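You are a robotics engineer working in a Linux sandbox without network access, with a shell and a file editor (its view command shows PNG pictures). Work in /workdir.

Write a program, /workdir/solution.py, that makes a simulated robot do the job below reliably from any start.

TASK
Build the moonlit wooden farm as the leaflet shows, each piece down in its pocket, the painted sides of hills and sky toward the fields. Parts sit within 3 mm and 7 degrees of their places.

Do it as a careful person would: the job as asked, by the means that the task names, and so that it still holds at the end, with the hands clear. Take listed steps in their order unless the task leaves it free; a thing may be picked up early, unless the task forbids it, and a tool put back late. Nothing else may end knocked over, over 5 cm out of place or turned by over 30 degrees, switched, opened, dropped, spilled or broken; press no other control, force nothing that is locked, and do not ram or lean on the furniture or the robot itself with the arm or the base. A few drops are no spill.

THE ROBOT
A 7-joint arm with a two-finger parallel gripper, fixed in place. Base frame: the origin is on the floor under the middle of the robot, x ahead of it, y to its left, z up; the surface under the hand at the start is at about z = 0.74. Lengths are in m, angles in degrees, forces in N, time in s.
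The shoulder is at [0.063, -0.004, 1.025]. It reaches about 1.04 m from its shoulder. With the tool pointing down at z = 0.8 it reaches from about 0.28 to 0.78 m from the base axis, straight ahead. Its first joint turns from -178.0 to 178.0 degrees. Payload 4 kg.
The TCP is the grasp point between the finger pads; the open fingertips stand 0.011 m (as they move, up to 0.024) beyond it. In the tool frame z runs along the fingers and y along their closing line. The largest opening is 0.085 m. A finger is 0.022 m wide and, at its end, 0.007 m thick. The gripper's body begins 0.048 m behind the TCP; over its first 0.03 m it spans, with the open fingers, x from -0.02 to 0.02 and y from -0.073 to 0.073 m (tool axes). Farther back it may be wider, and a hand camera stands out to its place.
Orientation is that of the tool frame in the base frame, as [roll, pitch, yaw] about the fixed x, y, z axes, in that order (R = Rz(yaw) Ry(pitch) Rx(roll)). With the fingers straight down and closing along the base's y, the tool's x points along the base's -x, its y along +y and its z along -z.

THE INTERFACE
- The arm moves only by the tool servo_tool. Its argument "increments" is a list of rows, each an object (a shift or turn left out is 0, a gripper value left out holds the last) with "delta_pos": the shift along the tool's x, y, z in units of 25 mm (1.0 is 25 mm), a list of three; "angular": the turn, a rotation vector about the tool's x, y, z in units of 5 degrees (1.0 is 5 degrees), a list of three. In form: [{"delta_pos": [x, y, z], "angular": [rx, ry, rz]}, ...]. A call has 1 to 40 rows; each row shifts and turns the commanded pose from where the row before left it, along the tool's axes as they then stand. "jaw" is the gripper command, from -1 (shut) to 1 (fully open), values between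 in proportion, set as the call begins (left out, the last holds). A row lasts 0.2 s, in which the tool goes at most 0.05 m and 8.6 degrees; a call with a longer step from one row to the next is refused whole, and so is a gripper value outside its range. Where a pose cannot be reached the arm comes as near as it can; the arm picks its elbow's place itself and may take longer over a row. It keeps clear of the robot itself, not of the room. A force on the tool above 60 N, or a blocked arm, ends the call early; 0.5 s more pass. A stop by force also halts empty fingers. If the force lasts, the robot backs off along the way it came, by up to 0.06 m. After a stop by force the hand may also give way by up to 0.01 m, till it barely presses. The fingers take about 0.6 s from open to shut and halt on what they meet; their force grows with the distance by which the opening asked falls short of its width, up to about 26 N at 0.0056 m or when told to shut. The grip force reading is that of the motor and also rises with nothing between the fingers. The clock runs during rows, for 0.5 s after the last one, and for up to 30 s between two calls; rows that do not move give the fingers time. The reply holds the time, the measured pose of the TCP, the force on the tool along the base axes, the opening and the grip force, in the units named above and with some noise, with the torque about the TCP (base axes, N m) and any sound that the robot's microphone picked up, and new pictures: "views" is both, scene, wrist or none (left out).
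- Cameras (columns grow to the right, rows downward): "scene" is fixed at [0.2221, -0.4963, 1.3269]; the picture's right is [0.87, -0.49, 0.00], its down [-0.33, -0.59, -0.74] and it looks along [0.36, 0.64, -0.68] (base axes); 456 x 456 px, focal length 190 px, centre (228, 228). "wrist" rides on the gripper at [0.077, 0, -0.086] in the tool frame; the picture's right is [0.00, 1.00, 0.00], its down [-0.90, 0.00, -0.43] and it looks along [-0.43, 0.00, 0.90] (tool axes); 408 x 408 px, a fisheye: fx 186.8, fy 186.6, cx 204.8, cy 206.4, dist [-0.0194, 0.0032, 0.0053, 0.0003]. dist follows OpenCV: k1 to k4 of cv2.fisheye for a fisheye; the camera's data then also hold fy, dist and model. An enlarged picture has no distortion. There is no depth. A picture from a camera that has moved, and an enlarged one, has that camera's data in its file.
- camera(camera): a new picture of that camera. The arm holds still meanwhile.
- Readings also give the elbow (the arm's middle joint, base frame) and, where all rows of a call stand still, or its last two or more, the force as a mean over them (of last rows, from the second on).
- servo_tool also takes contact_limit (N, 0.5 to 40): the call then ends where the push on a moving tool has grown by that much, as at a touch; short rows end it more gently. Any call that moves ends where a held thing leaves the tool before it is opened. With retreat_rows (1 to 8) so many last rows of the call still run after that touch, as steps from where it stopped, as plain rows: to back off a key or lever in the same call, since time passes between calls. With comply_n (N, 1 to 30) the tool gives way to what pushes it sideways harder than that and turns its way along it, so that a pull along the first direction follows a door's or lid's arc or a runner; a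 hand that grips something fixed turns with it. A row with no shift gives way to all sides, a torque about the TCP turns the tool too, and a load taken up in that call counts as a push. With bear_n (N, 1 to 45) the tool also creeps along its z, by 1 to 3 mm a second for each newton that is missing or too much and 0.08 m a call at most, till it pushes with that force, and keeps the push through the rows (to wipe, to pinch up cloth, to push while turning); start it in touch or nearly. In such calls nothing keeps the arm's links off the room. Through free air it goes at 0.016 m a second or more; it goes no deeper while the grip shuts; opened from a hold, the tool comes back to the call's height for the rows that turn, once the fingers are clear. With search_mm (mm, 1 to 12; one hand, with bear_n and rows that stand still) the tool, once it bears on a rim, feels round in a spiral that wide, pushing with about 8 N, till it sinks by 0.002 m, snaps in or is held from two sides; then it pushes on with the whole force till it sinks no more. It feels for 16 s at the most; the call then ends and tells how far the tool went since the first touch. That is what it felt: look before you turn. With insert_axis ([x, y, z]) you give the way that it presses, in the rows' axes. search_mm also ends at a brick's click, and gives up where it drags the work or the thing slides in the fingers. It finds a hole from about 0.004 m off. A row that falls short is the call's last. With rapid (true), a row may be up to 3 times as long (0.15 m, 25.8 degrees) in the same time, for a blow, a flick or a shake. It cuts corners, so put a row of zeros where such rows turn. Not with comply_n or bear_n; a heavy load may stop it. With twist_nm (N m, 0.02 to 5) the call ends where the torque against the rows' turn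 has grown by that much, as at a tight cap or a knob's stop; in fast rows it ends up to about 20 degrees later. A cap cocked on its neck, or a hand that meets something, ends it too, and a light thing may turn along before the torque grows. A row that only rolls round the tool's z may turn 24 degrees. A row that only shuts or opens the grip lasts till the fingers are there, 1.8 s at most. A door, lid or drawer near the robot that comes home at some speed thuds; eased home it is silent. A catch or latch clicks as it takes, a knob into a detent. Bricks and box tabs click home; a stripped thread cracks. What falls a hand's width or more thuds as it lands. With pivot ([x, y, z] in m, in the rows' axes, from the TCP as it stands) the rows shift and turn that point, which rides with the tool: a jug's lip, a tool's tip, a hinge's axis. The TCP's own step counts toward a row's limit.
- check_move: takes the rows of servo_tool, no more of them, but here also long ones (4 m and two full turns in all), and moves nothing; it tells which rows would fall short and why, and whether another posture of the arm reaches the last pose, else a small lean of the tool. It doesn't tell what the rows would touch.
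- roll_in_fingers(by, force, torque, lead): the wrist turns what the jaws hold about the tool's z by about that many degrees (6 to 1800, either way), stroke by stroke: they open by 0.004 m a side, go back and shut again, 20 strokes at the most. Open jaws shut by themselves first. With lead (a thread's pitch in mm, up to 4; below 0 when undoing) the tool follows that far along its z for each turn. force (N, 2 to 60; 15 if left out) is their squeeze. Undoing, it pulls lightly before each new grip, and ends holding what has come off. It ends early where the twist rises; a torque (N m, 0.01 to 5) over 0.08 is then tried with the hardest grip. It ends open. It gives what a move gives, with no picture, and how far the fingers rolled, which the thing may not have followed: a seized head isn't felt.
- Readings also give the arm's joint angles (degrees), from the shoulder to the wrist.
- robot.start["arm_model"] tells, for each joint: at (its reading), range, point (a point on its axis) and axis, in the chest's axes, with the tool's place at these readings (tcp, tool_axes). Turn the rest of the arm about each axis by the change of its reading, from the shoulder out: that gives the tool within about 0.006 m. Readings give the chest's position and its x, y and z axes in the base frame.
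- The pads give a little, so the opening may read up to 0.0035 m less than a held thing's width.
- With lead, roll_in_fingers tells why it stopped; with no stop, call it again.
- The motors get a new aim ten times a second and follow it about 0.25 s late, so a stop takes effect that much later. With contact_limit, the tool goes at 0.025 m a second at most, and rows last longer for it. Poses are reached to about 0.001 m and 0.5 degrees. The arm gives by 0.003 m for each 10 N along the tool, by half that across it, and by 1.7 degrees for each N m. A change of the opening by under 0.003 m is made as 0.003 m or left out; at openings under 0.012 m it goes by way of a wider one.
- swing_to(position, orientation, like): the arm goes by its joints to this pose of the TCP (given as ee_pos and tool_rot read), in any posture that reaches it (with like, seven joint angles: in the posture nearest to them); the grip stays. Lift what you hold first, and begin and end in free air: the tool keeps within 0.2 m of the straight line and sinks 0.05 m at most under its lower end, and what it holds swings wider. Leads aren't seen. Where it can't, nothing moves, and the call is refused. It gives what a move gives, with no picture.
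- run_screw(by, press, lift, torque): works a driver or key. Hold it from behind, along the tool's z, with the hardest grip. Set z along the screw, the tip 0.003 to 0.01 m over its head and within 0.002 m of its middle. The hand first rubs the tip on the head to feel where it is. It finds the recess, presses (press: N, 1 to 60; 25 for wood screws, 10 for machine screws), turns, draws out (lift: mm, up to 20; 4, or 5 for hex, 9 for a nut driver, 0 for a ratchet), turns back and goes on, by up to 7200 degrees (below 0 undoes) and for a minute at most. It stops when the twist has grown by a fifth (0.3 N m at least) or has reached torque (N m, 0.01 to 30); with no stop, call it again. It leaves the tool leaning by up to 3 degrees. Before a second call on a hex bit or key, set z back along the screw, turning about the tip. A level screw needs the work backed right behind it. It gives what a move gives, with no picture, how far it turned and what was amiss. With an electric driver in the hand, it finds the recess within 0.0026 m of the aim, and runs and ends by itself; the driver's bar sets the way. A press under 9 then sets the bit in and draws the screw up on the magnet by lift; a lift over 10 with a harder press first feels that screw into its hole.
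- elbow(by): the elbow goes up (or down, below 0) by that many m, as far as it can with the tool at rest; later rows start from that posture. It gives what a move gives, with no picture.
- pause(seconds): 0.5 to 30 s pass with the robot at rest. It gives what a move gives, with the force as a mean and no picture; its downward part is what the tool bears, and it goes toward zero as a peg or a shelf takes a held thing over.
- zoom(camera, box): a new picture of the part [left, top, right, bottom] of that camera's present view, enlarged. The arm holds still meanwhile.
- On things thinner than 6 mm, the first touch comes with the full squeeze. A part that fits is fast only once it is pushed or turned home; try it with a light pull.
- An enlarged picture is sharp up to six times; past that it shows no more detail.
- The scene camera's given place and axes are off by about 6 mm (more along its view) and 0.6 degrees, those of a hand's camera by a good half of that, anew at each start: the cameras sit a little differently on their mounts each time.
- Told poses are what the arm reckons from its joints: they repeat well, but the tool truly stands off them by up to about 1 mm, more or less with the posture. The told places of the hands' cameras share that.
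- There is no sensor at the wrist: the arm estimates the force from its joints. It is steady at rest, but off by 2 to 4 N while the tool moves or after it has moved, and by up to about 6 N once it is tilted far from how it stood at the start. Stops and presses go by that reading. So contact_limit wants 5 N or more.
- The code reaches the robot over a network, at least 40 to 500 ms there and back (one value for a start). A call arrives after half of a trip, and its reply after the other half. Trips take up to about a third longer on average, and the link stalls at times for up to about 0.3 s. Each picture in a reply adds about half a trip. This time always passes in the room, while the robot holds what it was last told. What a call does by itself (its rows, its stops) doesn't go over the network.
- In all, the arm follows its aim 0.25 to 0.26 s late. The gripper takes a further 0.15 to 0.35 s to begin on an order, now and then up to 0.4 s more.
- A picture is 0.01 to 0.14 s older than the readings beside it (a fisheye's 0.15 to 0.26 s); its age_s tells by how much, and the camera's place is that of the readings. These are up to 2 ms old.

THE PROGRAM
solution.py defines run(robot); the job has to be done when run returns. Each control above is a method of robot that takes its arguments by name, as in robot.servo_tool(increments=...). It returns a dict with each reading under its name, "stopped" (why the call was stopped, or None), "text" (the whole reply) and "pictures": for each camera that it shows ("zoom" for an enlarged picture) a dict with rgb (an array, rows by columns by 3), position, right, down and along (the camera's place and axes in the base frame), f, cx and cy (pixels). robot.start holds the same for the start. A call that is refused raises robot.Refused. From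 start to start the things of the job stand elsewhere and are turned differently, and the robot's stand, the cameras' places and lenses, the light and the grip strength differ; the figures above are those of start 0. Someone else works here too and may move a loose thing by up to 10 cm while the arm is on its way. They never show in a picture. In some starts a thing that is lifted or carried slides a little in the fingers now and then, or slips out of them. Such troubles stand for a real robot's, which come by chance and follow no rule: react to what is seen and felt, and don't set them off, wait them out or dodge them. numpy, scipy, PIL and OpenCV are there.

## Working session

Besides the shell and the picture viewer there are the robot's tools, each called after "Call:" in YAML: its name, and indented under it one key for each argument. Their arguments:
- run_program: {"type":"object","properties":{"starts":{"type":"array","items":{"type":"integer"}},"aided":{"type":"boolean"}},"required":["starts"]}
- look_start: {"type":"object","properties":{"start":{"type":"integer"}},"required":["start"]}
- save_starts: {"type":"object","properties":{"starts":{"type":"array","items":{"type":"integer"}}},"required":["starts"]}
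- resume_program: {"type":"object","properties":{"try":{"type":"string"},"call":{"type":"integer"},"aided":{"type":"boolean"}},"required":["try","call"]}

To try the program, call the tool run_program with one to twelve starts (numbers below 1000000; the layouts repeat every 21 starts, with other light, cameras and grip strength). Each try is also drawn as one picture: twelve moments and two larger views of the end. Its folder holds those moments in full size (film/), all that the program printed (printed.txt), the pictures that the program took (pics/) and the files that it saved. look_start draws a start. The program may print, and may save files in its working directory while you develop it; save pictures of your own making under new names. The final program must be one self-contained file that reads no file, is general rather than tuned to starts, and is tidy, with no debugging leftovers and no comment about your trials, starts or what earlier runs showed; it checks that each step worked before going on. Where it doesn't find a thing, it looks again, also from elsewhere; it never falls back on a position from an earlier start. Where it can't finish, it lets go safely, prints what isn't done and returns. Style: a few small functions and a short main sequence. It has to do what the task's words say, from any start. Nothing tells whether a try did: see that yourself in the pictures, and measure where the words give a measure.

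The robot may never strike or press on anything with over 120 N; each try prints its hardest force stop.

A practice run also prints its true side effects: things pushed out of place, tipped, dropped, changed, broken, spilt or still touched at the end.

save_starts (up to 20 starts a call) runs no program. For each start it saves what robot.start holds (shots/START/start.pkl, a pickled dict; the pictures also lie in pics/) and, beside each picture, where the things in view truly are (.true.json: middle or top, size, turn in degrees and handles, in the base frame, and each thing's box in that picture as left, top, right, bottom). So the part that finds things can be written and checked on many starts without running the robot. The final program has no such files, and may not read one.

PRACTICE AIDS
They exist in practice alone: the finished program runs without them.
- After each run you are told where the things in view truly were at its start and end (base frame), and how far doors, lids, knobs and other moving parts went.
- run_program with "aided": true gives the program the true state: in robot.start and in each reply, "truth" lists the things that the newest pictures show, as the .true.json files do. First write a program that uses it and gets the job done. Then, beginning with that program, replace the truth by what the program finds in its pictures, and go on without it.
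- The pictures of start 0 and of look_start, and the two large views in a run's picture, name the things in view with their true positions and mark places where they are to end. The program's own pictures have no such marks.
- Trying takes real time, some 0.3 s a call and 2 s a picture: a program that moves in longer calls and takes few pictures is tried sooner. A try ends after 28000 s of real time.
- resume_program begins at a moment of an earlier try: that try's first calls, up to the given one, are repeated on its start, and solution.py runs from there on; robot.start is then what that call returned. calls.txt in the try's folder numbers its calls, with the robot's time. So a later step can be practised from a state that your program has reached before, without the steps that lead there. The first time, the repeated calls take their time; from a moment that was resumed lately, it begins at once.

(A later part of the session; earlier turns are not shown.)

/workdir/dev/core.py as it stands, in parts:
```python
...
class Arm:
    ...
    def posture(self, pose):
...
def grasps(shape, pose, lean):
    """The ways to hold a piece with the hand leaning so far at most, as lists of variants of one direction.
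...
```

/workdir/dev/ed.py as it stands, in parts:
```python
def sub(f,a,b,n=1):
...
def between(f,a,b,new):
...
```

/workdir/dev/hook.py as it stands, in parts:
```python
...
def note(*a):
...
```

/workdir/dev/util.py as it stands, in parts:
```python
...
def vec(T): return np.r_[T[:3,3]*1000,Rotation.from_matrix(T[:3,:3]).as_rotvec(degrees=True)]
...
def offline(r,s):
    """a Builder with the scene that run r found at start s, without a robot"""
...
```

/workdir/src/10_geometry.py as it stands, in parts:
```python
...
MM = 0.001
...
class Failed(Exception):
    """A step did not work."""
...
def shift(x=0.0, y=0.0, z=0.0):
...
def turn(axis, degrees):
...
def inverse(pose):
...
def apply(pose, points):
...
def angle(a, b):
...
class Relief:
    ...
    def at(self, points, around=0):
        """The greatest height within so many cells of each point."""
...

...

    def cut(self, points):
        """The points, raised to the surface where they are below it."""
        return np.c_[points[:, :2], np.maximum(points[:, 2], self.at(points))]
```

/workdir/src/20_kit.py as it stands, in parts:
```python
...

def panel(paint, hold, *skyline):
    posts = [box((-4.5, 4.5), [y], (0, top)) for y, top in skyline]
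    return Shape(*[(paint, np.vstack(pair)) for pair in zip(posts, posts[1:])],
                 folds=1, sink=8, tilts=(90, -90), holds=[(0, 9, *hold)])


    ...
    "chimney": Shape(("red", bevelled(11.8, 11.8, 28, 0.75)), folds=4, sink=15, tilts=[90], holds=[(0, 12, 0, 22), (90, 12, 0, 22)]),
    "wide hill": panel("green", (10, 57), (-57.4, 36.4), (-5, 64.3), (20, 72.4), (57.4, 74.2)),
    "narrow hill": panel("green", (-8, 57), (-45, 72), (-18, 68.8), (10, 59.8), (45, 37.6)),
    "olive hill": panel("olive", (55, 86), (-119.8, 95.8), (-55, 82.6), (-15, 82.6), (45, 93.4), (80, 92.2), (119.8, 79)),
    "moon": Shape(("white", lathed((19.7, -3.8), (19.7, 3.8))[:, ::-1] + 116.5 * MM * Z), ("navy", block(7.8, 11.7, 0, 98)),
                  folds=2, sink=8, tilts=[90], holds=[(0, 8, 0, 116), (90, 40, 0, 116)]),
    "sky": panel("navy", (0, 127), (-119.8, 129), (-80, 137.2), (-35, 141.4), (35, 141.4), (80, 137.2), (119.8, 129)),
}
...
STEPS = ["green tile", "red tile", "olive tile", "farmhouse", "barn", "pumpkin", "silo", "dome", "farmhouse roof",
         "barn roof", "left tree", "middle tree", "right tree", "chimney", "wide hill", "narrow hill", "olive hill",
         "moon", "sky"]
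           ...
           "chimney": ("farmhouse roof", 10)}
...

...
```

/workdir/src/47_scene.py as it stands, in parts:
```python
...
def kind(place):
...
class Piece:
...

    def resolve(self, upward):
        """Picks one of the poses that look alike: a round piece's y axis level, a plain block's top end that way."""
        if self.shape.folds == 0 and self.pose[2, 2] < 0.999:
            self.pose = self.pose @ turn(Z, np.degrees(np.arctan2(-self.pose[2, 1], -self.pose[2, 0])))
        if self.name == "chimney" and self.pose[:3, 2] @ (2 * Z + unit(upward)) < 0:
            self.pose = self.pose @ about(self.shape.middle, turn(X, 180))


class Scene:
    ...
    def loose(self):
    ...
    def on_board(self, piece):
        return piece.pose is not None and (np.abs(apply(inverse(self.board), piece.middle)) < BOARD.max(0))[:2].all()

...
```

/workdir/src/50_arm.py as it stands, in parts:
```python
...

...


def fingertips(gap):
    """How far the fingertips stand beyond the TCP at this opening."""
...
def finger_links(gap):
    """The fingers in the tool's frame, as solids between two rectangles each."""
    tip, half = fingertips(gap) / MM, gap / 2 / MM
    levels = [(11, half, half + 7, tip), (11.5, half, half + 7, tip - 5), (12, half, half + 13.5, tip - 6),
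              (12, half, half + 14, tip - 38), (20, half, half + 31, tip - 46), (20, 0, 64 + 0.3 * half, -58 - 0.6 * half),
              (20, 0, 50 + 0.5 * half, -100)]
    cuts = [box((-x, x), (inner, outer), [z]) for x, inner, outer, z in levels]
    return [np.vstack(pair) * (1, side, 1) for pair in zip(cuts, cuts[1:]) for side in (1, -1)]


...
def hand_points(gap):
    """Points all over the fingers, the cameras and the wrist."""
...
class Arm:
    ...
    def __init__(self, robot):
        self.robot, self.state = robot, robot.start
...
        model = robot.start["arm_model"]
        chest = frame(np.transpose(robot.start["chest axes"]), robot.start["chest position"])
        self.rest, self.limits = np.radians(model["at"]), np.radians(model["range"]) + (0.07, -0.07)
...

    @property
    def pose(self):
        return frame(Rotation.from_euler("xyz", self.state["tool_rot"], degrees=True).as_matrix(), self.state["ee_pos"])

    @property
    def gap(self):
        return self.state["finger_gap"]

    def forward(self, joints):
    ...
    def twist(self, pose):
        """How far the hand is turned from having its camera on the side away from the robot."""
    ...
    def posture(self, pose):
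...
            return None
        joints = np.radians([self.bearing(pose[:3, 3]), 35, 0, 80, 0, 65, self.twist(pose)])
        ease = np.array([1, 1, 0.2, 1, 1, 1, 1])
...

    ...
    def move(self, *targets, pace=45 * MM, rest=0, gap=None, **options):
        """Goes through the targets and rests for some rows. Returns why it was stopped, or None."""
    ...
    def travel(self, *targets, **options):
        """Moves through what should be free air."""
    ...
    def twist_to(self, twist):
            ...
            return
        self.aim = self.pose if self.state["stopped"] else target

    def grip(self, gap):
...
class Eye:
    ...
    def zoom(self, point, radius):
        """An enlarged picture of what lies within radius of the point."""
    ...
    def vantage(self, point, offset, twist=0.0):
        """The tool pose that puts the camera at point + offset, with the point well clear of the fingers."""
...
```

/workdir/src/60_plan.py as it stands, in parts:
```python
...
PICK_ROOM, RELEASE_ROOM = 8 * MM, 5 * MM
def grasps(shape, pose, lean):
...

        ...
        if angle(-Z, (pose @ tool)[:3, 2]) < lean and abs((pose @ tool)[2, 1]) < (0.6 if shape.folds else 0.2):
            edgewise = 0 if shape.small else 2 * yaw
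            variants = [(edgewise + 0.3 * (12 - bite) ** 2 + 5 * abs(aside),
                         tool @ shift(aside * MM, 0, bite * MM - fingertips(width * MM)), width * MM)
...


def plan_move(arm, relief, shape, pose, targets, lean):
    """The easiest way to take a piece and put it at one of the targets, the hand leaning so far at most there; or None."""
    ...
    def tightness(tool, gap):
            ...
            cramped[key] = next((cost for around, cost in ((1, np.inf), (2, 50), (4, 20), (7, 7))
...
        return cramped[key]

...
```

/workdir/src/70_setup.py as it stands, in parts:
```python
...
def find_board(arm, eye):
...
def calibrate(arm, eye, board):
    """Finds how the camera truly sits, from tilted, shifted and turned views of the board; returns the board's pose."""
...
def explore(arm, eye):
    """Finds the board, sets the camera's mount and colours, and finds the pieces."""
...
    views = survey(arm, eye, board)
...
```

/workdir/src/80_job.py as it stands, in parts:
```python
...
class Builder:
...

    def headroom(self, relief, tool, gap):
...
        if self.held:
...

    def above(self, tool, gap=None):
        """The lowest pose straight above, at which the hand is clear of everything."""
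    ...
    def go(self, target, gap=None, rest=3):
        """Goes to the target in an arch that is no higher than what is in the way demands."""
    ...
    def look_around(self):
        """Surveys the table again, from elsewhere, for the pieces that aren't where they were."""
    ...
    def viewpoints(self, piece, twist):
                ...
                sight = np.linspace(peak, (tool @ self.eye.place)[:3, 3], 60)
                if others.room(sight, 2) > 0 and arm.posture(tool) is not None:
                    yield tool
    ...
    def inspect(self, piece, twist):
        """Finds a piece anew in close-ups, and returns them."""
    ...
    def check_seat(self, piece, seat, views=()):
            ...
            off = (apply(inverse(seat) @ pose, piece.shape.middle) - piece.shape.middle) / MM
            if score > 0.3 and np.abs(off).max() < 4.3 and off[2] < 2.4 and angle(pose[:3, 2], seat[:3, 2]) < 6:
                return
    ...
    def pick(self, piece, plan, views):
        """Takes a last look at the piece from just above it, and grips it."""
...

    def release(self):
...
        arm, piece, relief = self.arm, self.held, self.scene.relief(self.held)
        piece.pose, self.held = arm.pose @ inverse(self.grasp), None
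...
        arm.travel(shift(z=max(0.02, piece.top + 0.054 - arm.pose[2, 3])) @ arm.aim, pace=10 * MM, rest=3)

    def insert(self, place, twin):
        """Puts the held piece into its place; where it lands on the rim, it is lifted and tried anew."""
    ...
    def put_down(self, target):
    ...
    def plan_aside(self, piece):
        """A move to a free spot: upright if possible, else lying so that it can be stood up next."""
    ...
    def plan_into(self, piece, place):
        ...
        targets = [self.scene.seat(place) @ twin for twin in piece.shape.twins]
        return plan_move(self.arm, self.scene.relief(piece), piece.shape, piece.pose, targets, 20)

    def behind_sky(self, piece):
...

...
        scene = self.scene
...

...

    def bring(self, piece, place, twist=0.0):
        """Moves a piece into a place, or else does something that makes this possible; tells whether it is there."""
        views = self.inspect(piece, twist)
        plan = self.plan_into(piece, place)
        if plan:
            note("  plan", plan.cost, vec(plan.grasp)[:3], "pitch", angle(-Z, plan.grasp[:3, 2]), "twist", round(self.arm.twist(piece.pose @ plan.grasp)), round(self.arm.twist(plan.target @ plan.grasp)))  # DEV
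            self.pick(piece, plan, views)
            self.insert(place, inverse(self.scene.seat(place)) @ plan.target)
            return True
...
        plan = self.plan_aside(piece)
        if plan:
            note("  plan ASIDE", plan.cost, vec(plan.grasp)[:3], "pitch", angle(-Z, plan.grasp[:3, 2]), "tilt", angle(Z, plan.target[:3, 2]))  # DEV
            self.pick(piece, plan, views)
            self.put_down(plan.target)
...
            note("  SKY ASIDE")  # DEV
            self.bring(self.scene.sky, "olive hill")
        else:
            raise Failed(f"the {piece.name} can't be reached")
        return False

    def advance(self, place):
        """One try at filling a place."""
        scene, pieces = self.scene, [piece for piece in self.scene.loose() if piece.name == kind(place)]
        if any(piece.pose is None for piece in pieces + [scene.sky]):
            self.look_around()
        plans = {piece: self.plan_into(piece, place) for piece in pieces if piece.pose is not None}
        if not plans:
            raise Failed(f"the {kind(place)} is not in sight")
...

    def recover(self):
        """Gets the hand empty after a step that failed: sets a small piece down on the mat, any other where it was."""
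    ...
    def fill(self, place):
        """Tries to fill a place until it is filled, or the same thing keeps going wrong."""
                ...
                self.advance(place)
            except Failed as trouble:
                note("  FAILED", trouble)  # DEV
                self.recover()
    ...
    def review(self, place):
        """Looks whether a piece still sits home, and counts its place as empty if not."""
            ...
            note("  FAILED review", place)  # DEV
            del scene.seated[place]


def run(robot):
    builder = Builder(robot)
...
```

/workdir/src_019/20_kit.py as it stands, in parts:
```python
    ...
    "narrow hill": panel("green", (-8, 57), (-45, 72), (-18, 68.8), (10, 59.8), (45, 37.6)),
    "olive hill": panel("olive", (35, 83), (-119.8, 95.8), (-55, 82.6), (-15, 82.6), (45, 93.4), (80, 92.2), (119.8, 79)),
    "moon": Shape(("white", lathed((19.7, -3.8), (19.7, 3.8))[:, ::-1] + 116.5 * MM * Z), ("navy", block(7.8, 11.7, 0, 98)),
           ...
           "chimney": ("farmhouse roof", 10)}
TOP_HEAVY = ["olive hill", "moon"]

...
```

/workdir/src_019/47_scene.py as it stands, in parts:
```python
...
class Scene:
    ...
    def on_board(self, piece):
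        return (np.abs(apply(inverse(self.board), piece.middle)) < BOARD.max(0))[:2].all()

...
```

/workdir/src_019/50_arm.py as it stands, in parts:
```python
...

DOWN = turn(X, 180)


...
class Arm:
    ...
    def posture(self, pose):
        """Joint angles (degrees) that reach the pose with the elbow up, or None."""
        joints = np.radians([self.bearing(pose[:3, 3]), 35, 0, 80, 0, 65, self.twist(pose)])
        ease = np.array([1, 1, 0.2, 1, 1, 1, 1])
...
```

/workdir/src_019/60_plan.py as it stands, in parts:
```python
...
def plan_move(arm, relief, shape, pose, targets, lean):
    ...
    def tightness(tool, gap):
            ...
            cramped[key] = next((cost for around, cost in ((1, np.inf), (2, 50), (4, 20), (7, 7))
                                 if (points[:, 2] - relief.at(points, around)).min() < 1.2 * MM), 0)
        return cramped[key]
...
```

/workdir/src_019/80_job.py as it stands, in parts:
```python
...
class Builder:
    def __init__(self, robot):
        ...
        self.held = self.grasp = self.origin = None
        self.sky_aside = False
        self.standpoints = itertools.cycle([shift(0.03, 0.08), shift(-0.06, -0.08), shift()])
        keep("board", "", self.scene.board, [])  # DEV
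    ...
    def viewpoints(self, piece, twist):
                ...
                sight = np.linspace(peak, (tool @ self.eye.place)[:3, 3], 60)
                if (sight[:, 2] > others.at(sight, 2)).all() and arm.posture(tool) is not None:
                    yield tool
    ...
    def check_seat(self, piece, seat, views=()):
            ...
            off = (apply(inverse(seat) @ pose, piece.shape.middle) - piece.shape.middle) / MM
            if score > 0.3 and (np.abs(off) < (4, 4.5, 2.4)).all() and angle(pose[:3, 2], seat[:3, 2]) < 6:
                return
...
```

```bash
cd /workdir/dev; cat > e20.py <<'E'
from ed import *
G,K,A,P,S,J='10_geometry.py','20_kit.py','50_arm.py','60_plan.py','70_setup.py','80_job.py'
sub(G,'''    def cut(self, points):''','''    def room(self, points, around):
        """How far the points are above everything within so many cells of them."""
        return (points[:, 2] - self.at(points, around)).min()

    def cut(self, points):''')
sub(P,'''                                 if (points[:, 2] - relief.at(points, around)).min() < 1.2 * MM), 0)''','''                                 if relief.room(points, around) < 1.2 * MM), 0)''')
sub(K,'panel("olive", (35, 83)','panel("olive", (55, 86)')
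sub(K,'TOP_HEAVY = ["olive hill", "moon"]','TOP_HEAVY = ["moon", "sky"]')
sub(A,'''        self.aim = self.pose
        model''','''        self.aim, self.board = self.pose, None
        model''')
sub(A,'''        """Joint angles (degrees) that reach the pose with the elbow up, or None."""
''','''        """Joint angles (degrees) that reach the pose with the elbow up and the wrist over the table, or None."""
        if self.board is not None and abs(apply(inverse(self.board) @ pose, WRIST)[1]) > 0.57:
            return None
''')
sub(A,'DOWN = turn(X, 180)\n','DOWN, WRIST = turn(X, 180), -0.31 * Z\n')
sub(S,'''    board = calibrate(arm, eye, find_board(arm, eye))''','''    board = arm.board = calibrate(arm, eye, find_board(arm, eye))''')
between(J,'    def headroom(','    def above(','''    def headroom(self, relief, tool, gap):
        """How far the hand, the span of its fingers and what it holds are above the things around, at this pose."""
        points = [hand_points(round(gap, 3)), np.linspace(-gap / 2 * Y, gap / 2 * Y, 15) + fingertips(0) * Z]
        if self.held:
            points.append(apply(inverse(self.grasp), self.held.shape.cloud))
        return relief.room(apply(tool, np.vstack(points)), 4)

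''')
sub(J,"        self.sky_aside = False\n","")
sub(J,"(sight[:, 2] > others.at(sight, 2)).all()","others.room(sight, 2) > 0")
sub(J,"(np.abs(off) < (4, 4.5, 2.4)).all()","np.abs(off).max() < 4.3 and off[2] < 2.4")
between(J,'    def release(','    def insert(','''    def release(self):
        """Lets the piece come to rest between the fingers, opens them as wide as there is room for, and draws them up."""
        arm, piece, relief = self.arm, self.held, self.scene.relief(self.held)
        piece.pose, self.held = arm.pose @ inverse(self.grasp), None
        narrow, *wider = np.clip(arm.gap + np.array([RELEASE_ROOM, 0.011, 0.024]), 0.013, 0.085).round(4)
        if not piece.shape.small:
            arm.move(rest=9, gap=narrow)
        arm.grip(max([narrow] + [gap for gap in wider if relief.room(apply(arm.pose, hand_points(gap)), 4) > -MM]))
        arm.travel(shift(z=max(0.02, piece.top + 0.054 - arm.pose[2, 3])) @ arm.aim, pace=10 * MM, rest=3)

''')
between(J,'    def bring(','    def recover(','''    def sky_aside(self):
        """Whether the sky has yet to be set upright in its rack again."""
        scene = self.scene
        return scene.sky in scene.loose() and scene.sky.pose is not None and (scene.on_board(scene.sky) or scene.sky.tilt > 4)

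    def has_room(self, piece, place):
        seat = self.scene.seat(place)
        return plan_move(self.arm, self.scene.relief(piece), piece.shape, shift(z=0.05) @ seat, [seat], 20) is not None

    def bring(self, piece, place, twist=0.0):
        """Moves a piece into a place, or else does something that makes this possible; tells whether it is there."""
        views = self.inspect(piece, twist)
        plan = self.plan_into(piece, place)
        if plan:
            note("  plan", plan.cost, vec(plan.grasp)[:3], "pitch", angle(-Z, plan.grasp[:3, 2]), "twist", round(self.arm.twist(piece.pose @ plan.grasp)), round(self.arm.twist(plan.target @ plan.grasp)))  # DEV
            self.pick(piece, plan, views)
            self.insert(place, inverse(self.scene.seat(place)) @ plan.target)
            return True
        if not self.has_room(piece, place):
            raise Failed(f"something is in the way of the {piece.name}")
        plan = self.plan_aside(piece)
        if plan:
            note("  plan ASIDE", plan.cost, vec(plan.grasp)[:3], "pitch", angle(-Z, plan.grasp[:3, 2]), "tilt", angle(Z, plan.target[:3, 2]))  # DEV
            self.pick(piece, plan, views)
            self.put_down(plan.target)
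        elif self.behind_sky(piece) and not self.scene.on_board(self.scene.sky):
            note("  SKY ASIDE")  # DEV
            self.bring(self.scene.sky, "olive hill")
        else:
            raise Failed(f"the {piece.name} can't be reached")
        return False

    def advance(self, place):
        """One try at filling a place."""
        scene, pieces = self.scene, [piece for piece in self.scene.loose() if piece.name == kind(place)]
        if any(piece.pose is None for piece in pieces + [scene.sky]):
            self.look_around()
        plans = {piece: self.plan_into(piece, place) for piece in pieces if piece.pose is not None}
        if not plans:
            raise Failed(f"the {kind(place)} is not in sight")
        piece = min(plans, key=lambda piece: (not scene.on_board(piece), plans[piece].cost if plans[piece] else 1000 + piece.tilt))
        if piece is not scene.sky and self.sky_aside() and not self.behind_sky(piece):
            note("  SKY BACK")  # DEV
            self.bring(scene.sky, "rack")
        elif self.bring(piece, place, self.arm.twist(piece.pose @ plans[piece].grasp) if plans[piece] else 0):
            scene.seated[place] = piece

''')
sub('47_scene.py','''    def resolve(self''','''    @property
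    def tilt(self):
        return angle(Z, self.pose[:3, 2])

    def resolve(self''')
sub('47_scene.py','''        return (np.abs(apply(inverse(self.board), piece.middle))''','''        return piece.pose is not None and (np.abs(apply(inverse(self.board), piece.middle))''')
E
cp -r ../src ../src_019; python3 e20.py && python3 build.py && sed -i 's/;b.sky_aside=False/;b.arm.board=B/' util.py
cat > t31.py <<'E'
"""panel plans with noise, in every scene"""
from util import *
rng=np.random.default_rng(0)
for r,s in [('019',k) for k in (6,9,10,11,16,18,14,17)]+[('018',k) for k in (0,1,2,7,8)]:
    b=offline(r,s);sc=b.scene;o=[]
    for place in STEPS:
        p=[p for p in sc.loose() if p.name==kind(place)][0]
        if not p.shape.small:
            p0,s0=p.pose,sc.sky.pose;c=[]
            for n in range(5):
                sc.sky.pose=shift(*rng.normal(0,1,3)*MM*(n>0))@s0;p.pose=shift(*rng.normal(0,.7,3)*MM*(n>0))@p0
                P=b.plan_into(p,place);c.append(None if not P else round(P.cost))
                if n==0 and P: g=vec(P.grasp)[1:3].round().tolist()
            sc.sky.pose=s0;o.append((place[:5],g,c,b.has_room(p,place)))
        p.pose=sc.seat(place);sc.seated[place]=p
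    print(s,*o,flush=True)
E
OMP_NUM_THREADS=1 timeout 560 python3 t31.py
```

```text
6 ('wide ', [6.0, 69.0], [62, 66, 66, 54, 66], True) ('narro', [-8.0, 77.0], [34, 34, 34, 34, 34], True) ('olive', [-8.0, 77.0], [None, None, None, None, None], True) ('moon', [0.0, 128.0], [11, 11, 11, 11, 11], True) ('sky', [0.0, 128.0], [None, None, None, None, None], True)
9 ('wide ', [6.0, 69.0], [66, 70, 66, 70, 70], True) ('narro', [-8.0, 77.0], [38, 38, 38, 38, 38], True) ('olive', [57.0, 108.0], [64, 76, 54, 49, 53], True) ('moon', [-0.0, 128.0], [15, 15, 15, 15, 15], True) ('sky', [0.0, 139.0], [33, 33, 33, 33, 33], True)
10 ('wide ', [4.0, 73.0], [68, 67, 64, 64, 68], True) ('narro', [-8.0, 77.0], [36, 36, 36, 36, 36], True) ('olive', [57.0, 106.0], [50, 50, 46, 56, 50], True) ('moon', [-0.0, 128.0], [13, 13, 13, 13, 13], True) ('sky', [1.0, 139.0], [34, 34, 34, 34, 34], True)
11 ('wide ', [6.0, 69.0], [66, 71, 66, 66, 70], True) ('narro', [-8.0, 77.0], [38, 37, 37, 37, 38], True) ('olive', [53.0, 110.0], [80, 80, 80, 110, 80], True) ('moon', [-0.0, 128.0], [15, 15, 15, 15, 15], True) ('sky', [-4.0, 139.0], [60, 60, 60, 60, 60], True)
16 ('wide ', [3.0, 76.0], [70, 70, 58, 67, 70], True) ('narro', [-8.0, 77.0], [35, 35, 35, 35, 35], True) ('olive', [57.0, 108.0], [64, 76, 64, 64, 79], True) ('moon', [-0.0, 128.0], [15, 15, 15, 15, 15], True) ('sky', [-0.0, 143.0], [37, 37, 37, 37, 37], True)
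18 ('wide ', [3.0, 76.0], [70, 70, 70, 70, 66], True) ('narro', [-8.0, 77.0], [38, 38, 38, 38, 38], True) ('olive', [57.0, 108.0], [63, 79, 63, 63, 93], True) ('moon', [-0.0, 128.0], [14, 14, 14, 14, 14], True) ('sky', [1.0, 139.0], [37, 37, 37, 37, 37], True)
14 ('wide ', [6.0, 69.0], [65, 69, 65, 65, 69], True) ('narro', [-8.0, 77.0], [38, 38, 38, 38, 38], True) ('olive', [57.0, 106.0], [52, 52, 52, 92, 58], True) ('moon', [-0.0, 128.0], [14, 14, 14, 14, 14], True) ('sky', [-1.0, 139.0], [36, 36, 36, 36, 36], True)
17 ('wide ', [6.0, 69.0], [66, 58, 70, 66, 71], True) ('narro', [-8.0, 77.0], [39, 39, 39, 39, 39], True) ('olive', [57.0, 108.0], [64, 80, 64, 54, 54], True) ('moon', [-0.0, 128.0], [15, 15, 15, 15, 15], True) ('sky', [-1.0, 139.0], [38, 38, 38, 38, 38], True)
0 ('wide ', [6.0, 69.0], [63, 63, 63, 63, 55], True) ('narro', [-8.0, 77.0], [35, 35, 35, 35, 35], True) ('olive', [57.0, 106.0], [49, 49, 60, 60, 49], True) ('moon', [0.0, 128.0], [12, 12, 12, 12, 12], True) ('sky', [0.0, 139.0], [29, 29, 29, 29, 29], True)
1 ('wide ', [6.0, 69.0], [67, 71, 67, 71, 67], True) ('narro', [-8.0, 77.0], [36, 36, 36, 36, 36], True) ('olive', [57.0, 108.0], [64, 54, 64, 54, 64], True) ('moon', [-0.0, 128.0], [16, 16, 16, 16, 16], True) ('sky', [-2.0, 139.0], [43, 43, 43, 43, 43], True)
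2 ('wide ', [3.0, 76.0], [67, 63, 67, 63, 67], True) ('narro', [-8.0, 77.0], [35, 35, 35, 35, 35], True) ('olive', [55.0, 108.0], [56, 72, 60, 60, 38], True) ('moon', [-0.0, 128.0], [13, 13, 13, 13, 13], True) ('sky', [-1.0, 139.0], [34, 34, 34, 34, 34], True)
7 ('wide ', [6.0, 69.0], [63, 63, 63, 66, 63], True) ('narro', [-8.0, 77.0], [35, 35, 35, 35, 35], True) ('olive', [57.0, 106.0], [49, 59, 59, 59, 55], True) ('moon', [0.0, 128.0], [12, 12, 12, 12, 12], True) ('sky', [0.0, 139.0], [29, 29, 29, 29, 29], True)
8 ('wide ', [3.0, 76.0], [71, 72, 67, 67, 71], True) ('narro', [-8.0, 77.0], [34, 34, 34, 34, 34], True) ('olive', [57.0, 106.0], [54, 76, 81, 54, 65], True) ('moon', [-0.0, 128.0], [16, 16, 16, 16, 16], True) ('sky', [-0.0, 143.0], [36, 36, 36, 36, 36], True)
```

```bash
cd /workdir/dev; cat > t32.py <<'E'
from util import *
b=offline('019',6);sc=b.scene;arm=b.arm
print(vec(sc.board),vec(inverse(sc.board)@sc.sky.pose),apply(inverse(sc.board),arm.hinges[0]),apply(inverse(sc.board),sc.leaflet))
for place in STEPS:
    p=[p for p in sc.loose() if p.name==kind(place)][0]
    if place in('olive hill','sky'):
        R=sc.relief(p);print(place,vec(inverse(sc.board)@p.pose))
        for vs in grasps(p.shape,p.pose,25):
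            g=vs[0][1];o=[]
            for T,w in((p.pose,17),(sc.seat(place),14)):
                pts=apply(T@g,hand_points(w*MM));d=pts[:,2]-R.at(pts,1)
                o+=[round(arm.twist(T@g)),round(d.min()*1000),hand_points(w*MM)[d.argmin()]*1000,arm.posture(T@g) is not None,arm.posture(shift(z=.04)@T@g) is not None]
            print(round(angle(-Z,g[:3,2])),*o)
    p.pose=sc.seat(place);sc.seated[place]=p
E
OMP_NUM_THREADS=1 timeout 560 python3 t32.py
```

```text
[410.8  473.83 768.77   0.     0.    44.94] [116.73 279.79 -16.22   0.    -0.     0.04] [-0.58 -0.09  0.13] [[ 0.18 -0.35 -0.03]
 [ 0.23  0.07 -0.03]
 [ 0.43 -0.39 -0.03]
 [ 0.49  0.04 -0.03]
 [ 0.3  -0.37  0.25]
 [ 0.36  0.05  0.25]
 [ 0.31 -0.37  0.25]
 [ 0.36  0.05  0.25]]
olive hill [ 61.7  279.03 -16.13  -0.    -0.    -0.09]
5 57 -6 [  2.22  48.52 -35.44] False False 77 11 [ 11.75 -17.25  18.96] True True
5 57 -5 [  6.67  48.52 -35.44] False False 77 13 [ 11.75 -17.25  18.96] True True
20 56 -11 [ 20.    48.52 -35.44] False False 77 9 [ 11.75 -17.25  18.96] True True
10 57 -7 [ 20.    48.52 -35.44] False False 77 10 [ 11.75 -17.25  18.96] True True
0 57 -5 [  2.22  48.52 -35.44] False False 77 12 [ 11.75 -17.25  18.96] True True
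10 57 -7 [-20.    51.52 -40.05] False False 78 14 [ 11.75 -17.25  18.96] True True
20 57 -13 [-20.    51.52 -40.05] True False 78 15 [  2.35 -17.25  18.96] True True
5 -123 -5 [ -6.67 -48.52 -35.44] False False -103 13 [-11.75  17.25  18.96] True True
5 -123 -6 [ -2.22 -48.52 -35.44] False False -103 11 [-11.75  17.25  18.96] True True
20 -123 -13 [ 20.   -51.52 -40.05] True False -102 15 [-2.35 17.25 18.96] True True
10 -123 -7 [ 20.   -51.52 -40.05] False False -102 14 [-11.75  17.25  18.96] True True
0 -123 -5 [ -2.22 -48.52 -35.44] False False -103 12 [-11.75  17.25  18.96] True True
10 -123 -7 [-20.   -48.52 -35.44] False False -103 10 [-11.75  17.25  18.96] True True
20 -124 -11 [-20.   -48.52 -35.44] False False -103 9 [-11.75  17.25  18.96] True True
sky [116.73 279.79 -16.22   0.    -0.     0.04]
5 62 104 [ 11.   -15.5   24.39] False False 83 36 [-20.   -24.71 -21.54] True True
5 62 104 [-11.   -15.5   24.39] False False 83 19 [-12.   -20.79   0.18] True True
20 62 102 [ 11.   -15.5   24.39] False False 82 -2 [-11.   -14.    24.46] True False
10 62 103 [ 11.   -15.5   24.39] False False 82 45 [-20.   -20.29 -21.54] True True
0 62 105 [-11.   -15.5   24.39] False False 83 31 [-20.   -20.29 -21.54] True True
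10 62 103 [-11.   -15.5   24.39] False False 83 14 [-12.   -20.71   4.75] True True
20 63 102 [-11.   -15.5   24.39] False False 83 11 [-12.   -20.79   0.18] True True
5 -118 104 [11.   15.5  24.39] False False -97 19 [12.   20.79  0.18] True True
5 -118 104 [-11.    15.5   24.39] False False -97 36 [ 20.    24.71 -21.54] True True
20 -117 102 [11.   15.5  24.39] False False -97 11 [12.   20.79  0.18] True True
10 -118 103 [11.   15.5  24.39] False False -97 14 [12.   20.71  4.75] True True
0 -118 105 [11.   15.5  24.39] False False -97 31 [ 20.    20.29 -21.54] True True
10 -118 103 [-11.    15.5   24.39] False False -98 45 [ 20.    20.29 -21.54] True True
20 -118 102 [-11.    15.5   24.39] False False -98 -2 [11.   14.   24.46] True False
```

```bash
cd /workdir/dev; cat > e21.py <<'E'
from ed import *
G,K,A,P,S,J='10_geometry.py','20_kit.py','50_arm.py','60_plan.py','70_setup.py','80_job.py'
sub(A,'(20, half, half + 31, tip - 46), (20, 0, 64 + 0.3 * half, -58 - 0.6 * half)','(20, half, half + 31, tip - 47), (20, 0, 63.5 + 0.2 * half, -60 - 0.58 * half)')
sub(K,'def panel(paint, hold, *skyline):','def panel(paint, holds, *skyline):')
sub(K,'holds=[(0, 9, *hold)])','holds=[(0, 9, *hold) for hold in holds])')
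for a in ('(10, 57)','(-8, 57)','(0, 127)'): sub(K,a,f'[{a}]')
sub(K,'(55, 86)','[(55, 86), (38, 85), (-95, 83)]')
E
python3 e21.py; python3 build.py; sed -i 's/for r,s in .*/for r,s in [a.split("_") for a in sys.argv[1:]]:\n    s=int(s)/; s/c.append(None if not P else round(P.cost))/c.append(None if not P else "%d@%d,%d\/%d"%(P.cost,*vec(P.grasp)[1:3],angle(-Z,P.grasp[:3,2])+.1))/; s/(place\[:5\],g,c,b.has_room(p,place))/"\\n  "+place[:5]+" "+" ".join(map(str,c))/' t31.py; OMP_NUM_THREADS=1 timeout 560 python3 t31.py 019_6 019_11 019_16 019_18 018_1
```

```text
6 
  wide  54@4,72/20 62@5,68/20 54@4,72/20 54@4,72/20 54@4,72/20 
  narro 33@-8,76/0 33@-8,76/0 33@-8,76/0 33@-8,76/0 33@-8,76/0 
  olive 44@-97,99/10 31@-97,99/10 34@-95,99/0 31@-97,99/10 38@-96,99/5 
  moon 10@0,128/0 10@0,128/0 10@0,128/0 10@0,128/0 10@0,128/0 
  sky None None None None None
11 
  wide  58@4,72/20 66@5,68/20 58@4,72/20 58@4,72/20 70@3,75/20 
  narro 37@-8,76/0 37@-8,76/0 37@-8,76/0 37@-8,76/0 37@-8,76/0 
  olive 47@-97,99/10 59@-95,104/0 47@-97,99/10 28@-96,99/5 47@-97,99/10 
  moon 14@0,128/0 14@0,128/0 14@0,128/0 14@0,128/0 14@0,128/0 
  sky 60@-4,138/20 60@-4,138/20 60@-4,138/20 60@-4,138/20 60@-4,138/20
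16 
  wide  58@4,72/20 58@4,72/20 58@4,72/20 58@4,72/20 58@4,72/20 
  narro 34@-8,76/0 34@-8,76/0 34@-8,76/0 34@-8,76/0 34@-8,76/0 
  olive 51@-96,102/5 51@-96,102/5 45@-97,99/10 45@-97,99/10 51@-96,102/5 
  moon 15@0,128/0 15@0,128/0 15@0,128/0 15@0,128/0 15@0,128/0 
  sky 36@0,143/0 36@0,143/0 36@0,143/0 36@0,143/0 36@0,143/0
18 
  wide  65@5,68/20 69@3,75/20 57@4,72/20 57@4,72/20 65@6,76/10 
  narro 38@-8,76/0 38@-8,76/0 38@-8,76/0 38@-8,76/0 38@-8,76/0 
  olive 53@56,105/5 50@-97,99/10 51@-95,102/0 61@-95,104/0 53@56,105/5 
  moon 14@0,128/0 14@0,128/0 14@0,128/0 14@0,128/0 14@0,128/0 
  sky 36@1,139/5 36@1,139/5 36@1,139/5 36@1,139/5 36@1,139/5
1 
  wide  58@4,72/20 58@4,72/20 67@6,76/10 58@4,72/20 58@4,72/20 
  narro 36@-8,76/0 36@-8,76/0 36@-8,76/0 36@-8,76/0 36@-8,76/0 
  olive 46@-97,99/10 58@-98,102/10 45@-98,102/10 45@-98,102/10 40@-96,99/5 
  moon 15@0,128/0 15@0,128/0 15@0,128/0 15@0,128/0 15@0,128/0 
  sky 43@-2,139/10 43@-2,139/10 43@-2,139/10 43@-2,139/10 37@-1,139/5
```

```bash
cd /workdir/dev; cat > e22.py <<'E'
from ed import *
G,K,A,P,S,J='10_geometry.py','20_kit.py','50_arm.py','60_plan.py','70_setup.py','80_job.py'
sub(K,'[(0, 127)]','[(0, 127), (-75, 123)]')
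sub(P,'edgewise = 0 if shape.small else 2 * yaw','awkward = 0 if shape.small else 2 * yaw + (y / 10) ** 2')
sub(P,'(edgewise + 0.3','(awkward + 0.3')
between(J,'def run(robot):',None,'''    def withdraw(self):
        self.go(self.eye.vantage(apply(self.scene.board, (-0.1, 0, 0)), 0.35 * Z, self.arm.twist(self.arm.aim)), rest=2)
        self.eye.zoom(self.scene.board[:3, 3], 0.15)  # DEV


def run(robot):
    seated = {}
    try:
        builder = Builder(robot)
        seated = builder.scene.seated
        for _ in range(3):
            for place in STEPS:
                builder.fill(place)
            for place in TOP_HEAVY:
                builder.review(place)
            if len(seated) == len(STEPS):
                break
        builder.withdraw()
    except (Failed, robot.Refused) as trouble:
        print("Stopped:", trouble)
    missing = [place for place in STEPS if place not in seated]
    print("Not done: " + ", ".join(missing) if missing else "The farm is built.")
''')
sub(J,"            del scene.seated[place]\n\n\n","            del scene.seated[place]\n\n")
sub(J,"            except Failed as trouble:\n                note","            except (Failed, self.arm.robot.Refused) as trouble:\n                note")
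E
python3 e22.py; python3 build.py hook; OMP_NUM_THREADS=1 timeout 560 python3 t31.py 019_6 019_11 019_16 019_18 018_1 | grep -v "wide\|narro\|moon"
```

```text
6 
  olive 135@-97,99/10 122@-97,99/10 124@-95,99/0 122@-97,99/10 129@-96,99/5 
  sky None None None None None
11 
  olive 73@38,106/0 120@38,109/0 73@38,106/0 50@38,104/0 93@53,107/5 
  sky 60@-4,138/20 60@-4,138/20 60@-4,138/20 60@-4,138/20 60@-4,138/20
16 
  olive 90@38,109/0 83@56,105/5 74@38,106/0 78@39,106/5 78@39,106/5 
  sky 36@0,143/0 36@0,143/0 36@0,143/0 36@0,143/0 36@0,143/0
18 
  olive 83@56,105/5 73@38,106/0 89@38,109/0 103@38,106/0 83@56,105/5 
  sky 36@1,139/5 36@1,139/5 36@1,139/5 36@1,139/5 36@1,139/5
1 
  olive 74@38,106/0 104@38,106/0 74@38,106/0 74@38,106/0 84@56,105/5 
  sky 43@-2,139/10 43@-2,139/10 43@-2,139/10 43@-2,139/10 37@-1,139/5
```

```bash
cd /workdir/dev; cat > e23.py <<'E'
from ed import *
G,K,A,P,S,J='10_geometry.py','20_kit.py','50_arm.py','60_plan.py','70_setup.py','80_job.py'
sub(J,'piece.shape, piece.pose, targets, 20)','piece.shape, piece.pose, targets, 40 if piece.shape.long else 20)')
E
python3 e23.py; python3 build.py hook; grep -A12 "STEP sky" ../runs/019_start6/out.txt | grep "plan\|down"; OMP_NUM_THREADS=1 timeout 560 python3 t31.py 019_6 019_11 019_12 019_15 019_19 019_20 018_4 018_5 018_13| grep -v "narro\|moon"
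```

```text
  856 v179   plan ASIDE 113.73 [ -0.  -12.6 132.7] pitch 40.00 tilt 0.00
  893 v183   down n 6 [ 2.2 -0.  -2.6] [-0.6 -0.1  1.2] [-2.5, -1.9, 0.9] j3 -15.20 
  903 v187   plan 30.34 [ -0.    0.  143.5] pitch 0.00 twist 61 83
  932 v192   down n 5 [ 2.  -0.3 -2.3] [ 1.9 -0.   0.2] [0.6, -1.0, 1.2] j3 -1.80 
  952 v200   plan ASIDE 30.90 [-0.  30.7 94.7] pitch 20.00 tilt 0.00
6 
  wide  55@4,72/20 63@5,68/20 55@4,72/20 55@4,72/20 55@4,72/20 
  olive 135@-97,99/10 122@-97,99/10 124@-95,99/0 122@-97,99/10 129@-96,99/5 
  sky 156@-85,135/40 153@-86,130/30 156@-85,135/40 156@-85,135/40 153@-86,130/30
11 
  wide  59@4,72/20 67@5,68/20 59@4,72/20 59@4,72/20 71@3,75/20 
  olive 73@38,106/0 120@38,109/0 73@38,106/0 50@38,104/0 93@53,107/5 
  sky 60@-4,138/20 60@-4,138/20 60@-4,138/20 60@-4,138/20 60@-4,138/20
12 
  wide  60@4,72/20 60@4,72/20 60@4,72/20 60@4,72/20 60@4,72/20 
  olive 79@39,106/5 75@38,106/0 64@38,104/0 75@38,106/0 75@38,106/0 
  sky 38@1,139/5 38@1,139/5 38@1,139/5 38@1,139/5 38@1,139/5
15 
  wide  55@4,72/20 63@5,68/20 55@4,72/20 55@4,72/20 55@4,72/20 
  olive 85@38,109/0 79@56,105/5 85@38,109/0 101@55,110/0 85@38,109/0 
  sky 32@-1,139/5 32@-1,139/5 32@-1,139/5 32@-1,139/5 32@-1,139/5
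19 
  wide  68@5,68/20 60@4,72/20 68@6,76/10 68@5,68/20 60@4,72/20 
  olive 75@38,106/0 75@38,106/0 69@39,104/5 69@39,104/5 85@56,105/5 
  sky 39@0,143/0 39@0,143/0 39@0,143/0 39@0,143/0 39@0,143/0
20 
  wide  60@4,72/20 60@4,72/20 60@4,72/20 60@4,72/20 55@5,68/20 
  olive 91@55,107/0 75@38,106/0 86@41,106/10 91@38,109/0 91@38,109/0 
  sky 39@0,143/0 39@0,143/0 39@0,143/0 39@0,143/0 39@0,143/0
4 
  wide  60@4,72/20 69@5,68/20 60@4,72/20 60@4,72/20 60@4,72/20 
  olive 75@38,106/0 69@39,104/5 75@38,106/0 75@38,106/0 75@38,106/0 
  sky 44@1,143/5 44@1,143/5 44@1,143/5 44@1,143/5 44@1,143/5
5 
  wide  59@4,72/20 54@5,68/20 59@4,72/20 59@4,72/20 67@5,68/20 
  olive 74@38,106/0 104@38,106/0 78@39,106/5 64@38,104/0 100@58,107/10 
  sky 38@-1,139/5 38@-1,139/5 38@-1,139/5 38@-1,139/5 38@-1,139/5
13 
  wide  60@4,72/20 60@4,72/20 60@4,72/20 68@5,68/20 68@6,76/10 
  olive 75@38,106/0 75@38,106/0 91@38,109/0 121@38,109/0 75@38,106/0 
  sky 38@-1,139/5 38@-1,139/5 38@-1,139/5 38@-1,139/5 38@-1,139/5
```

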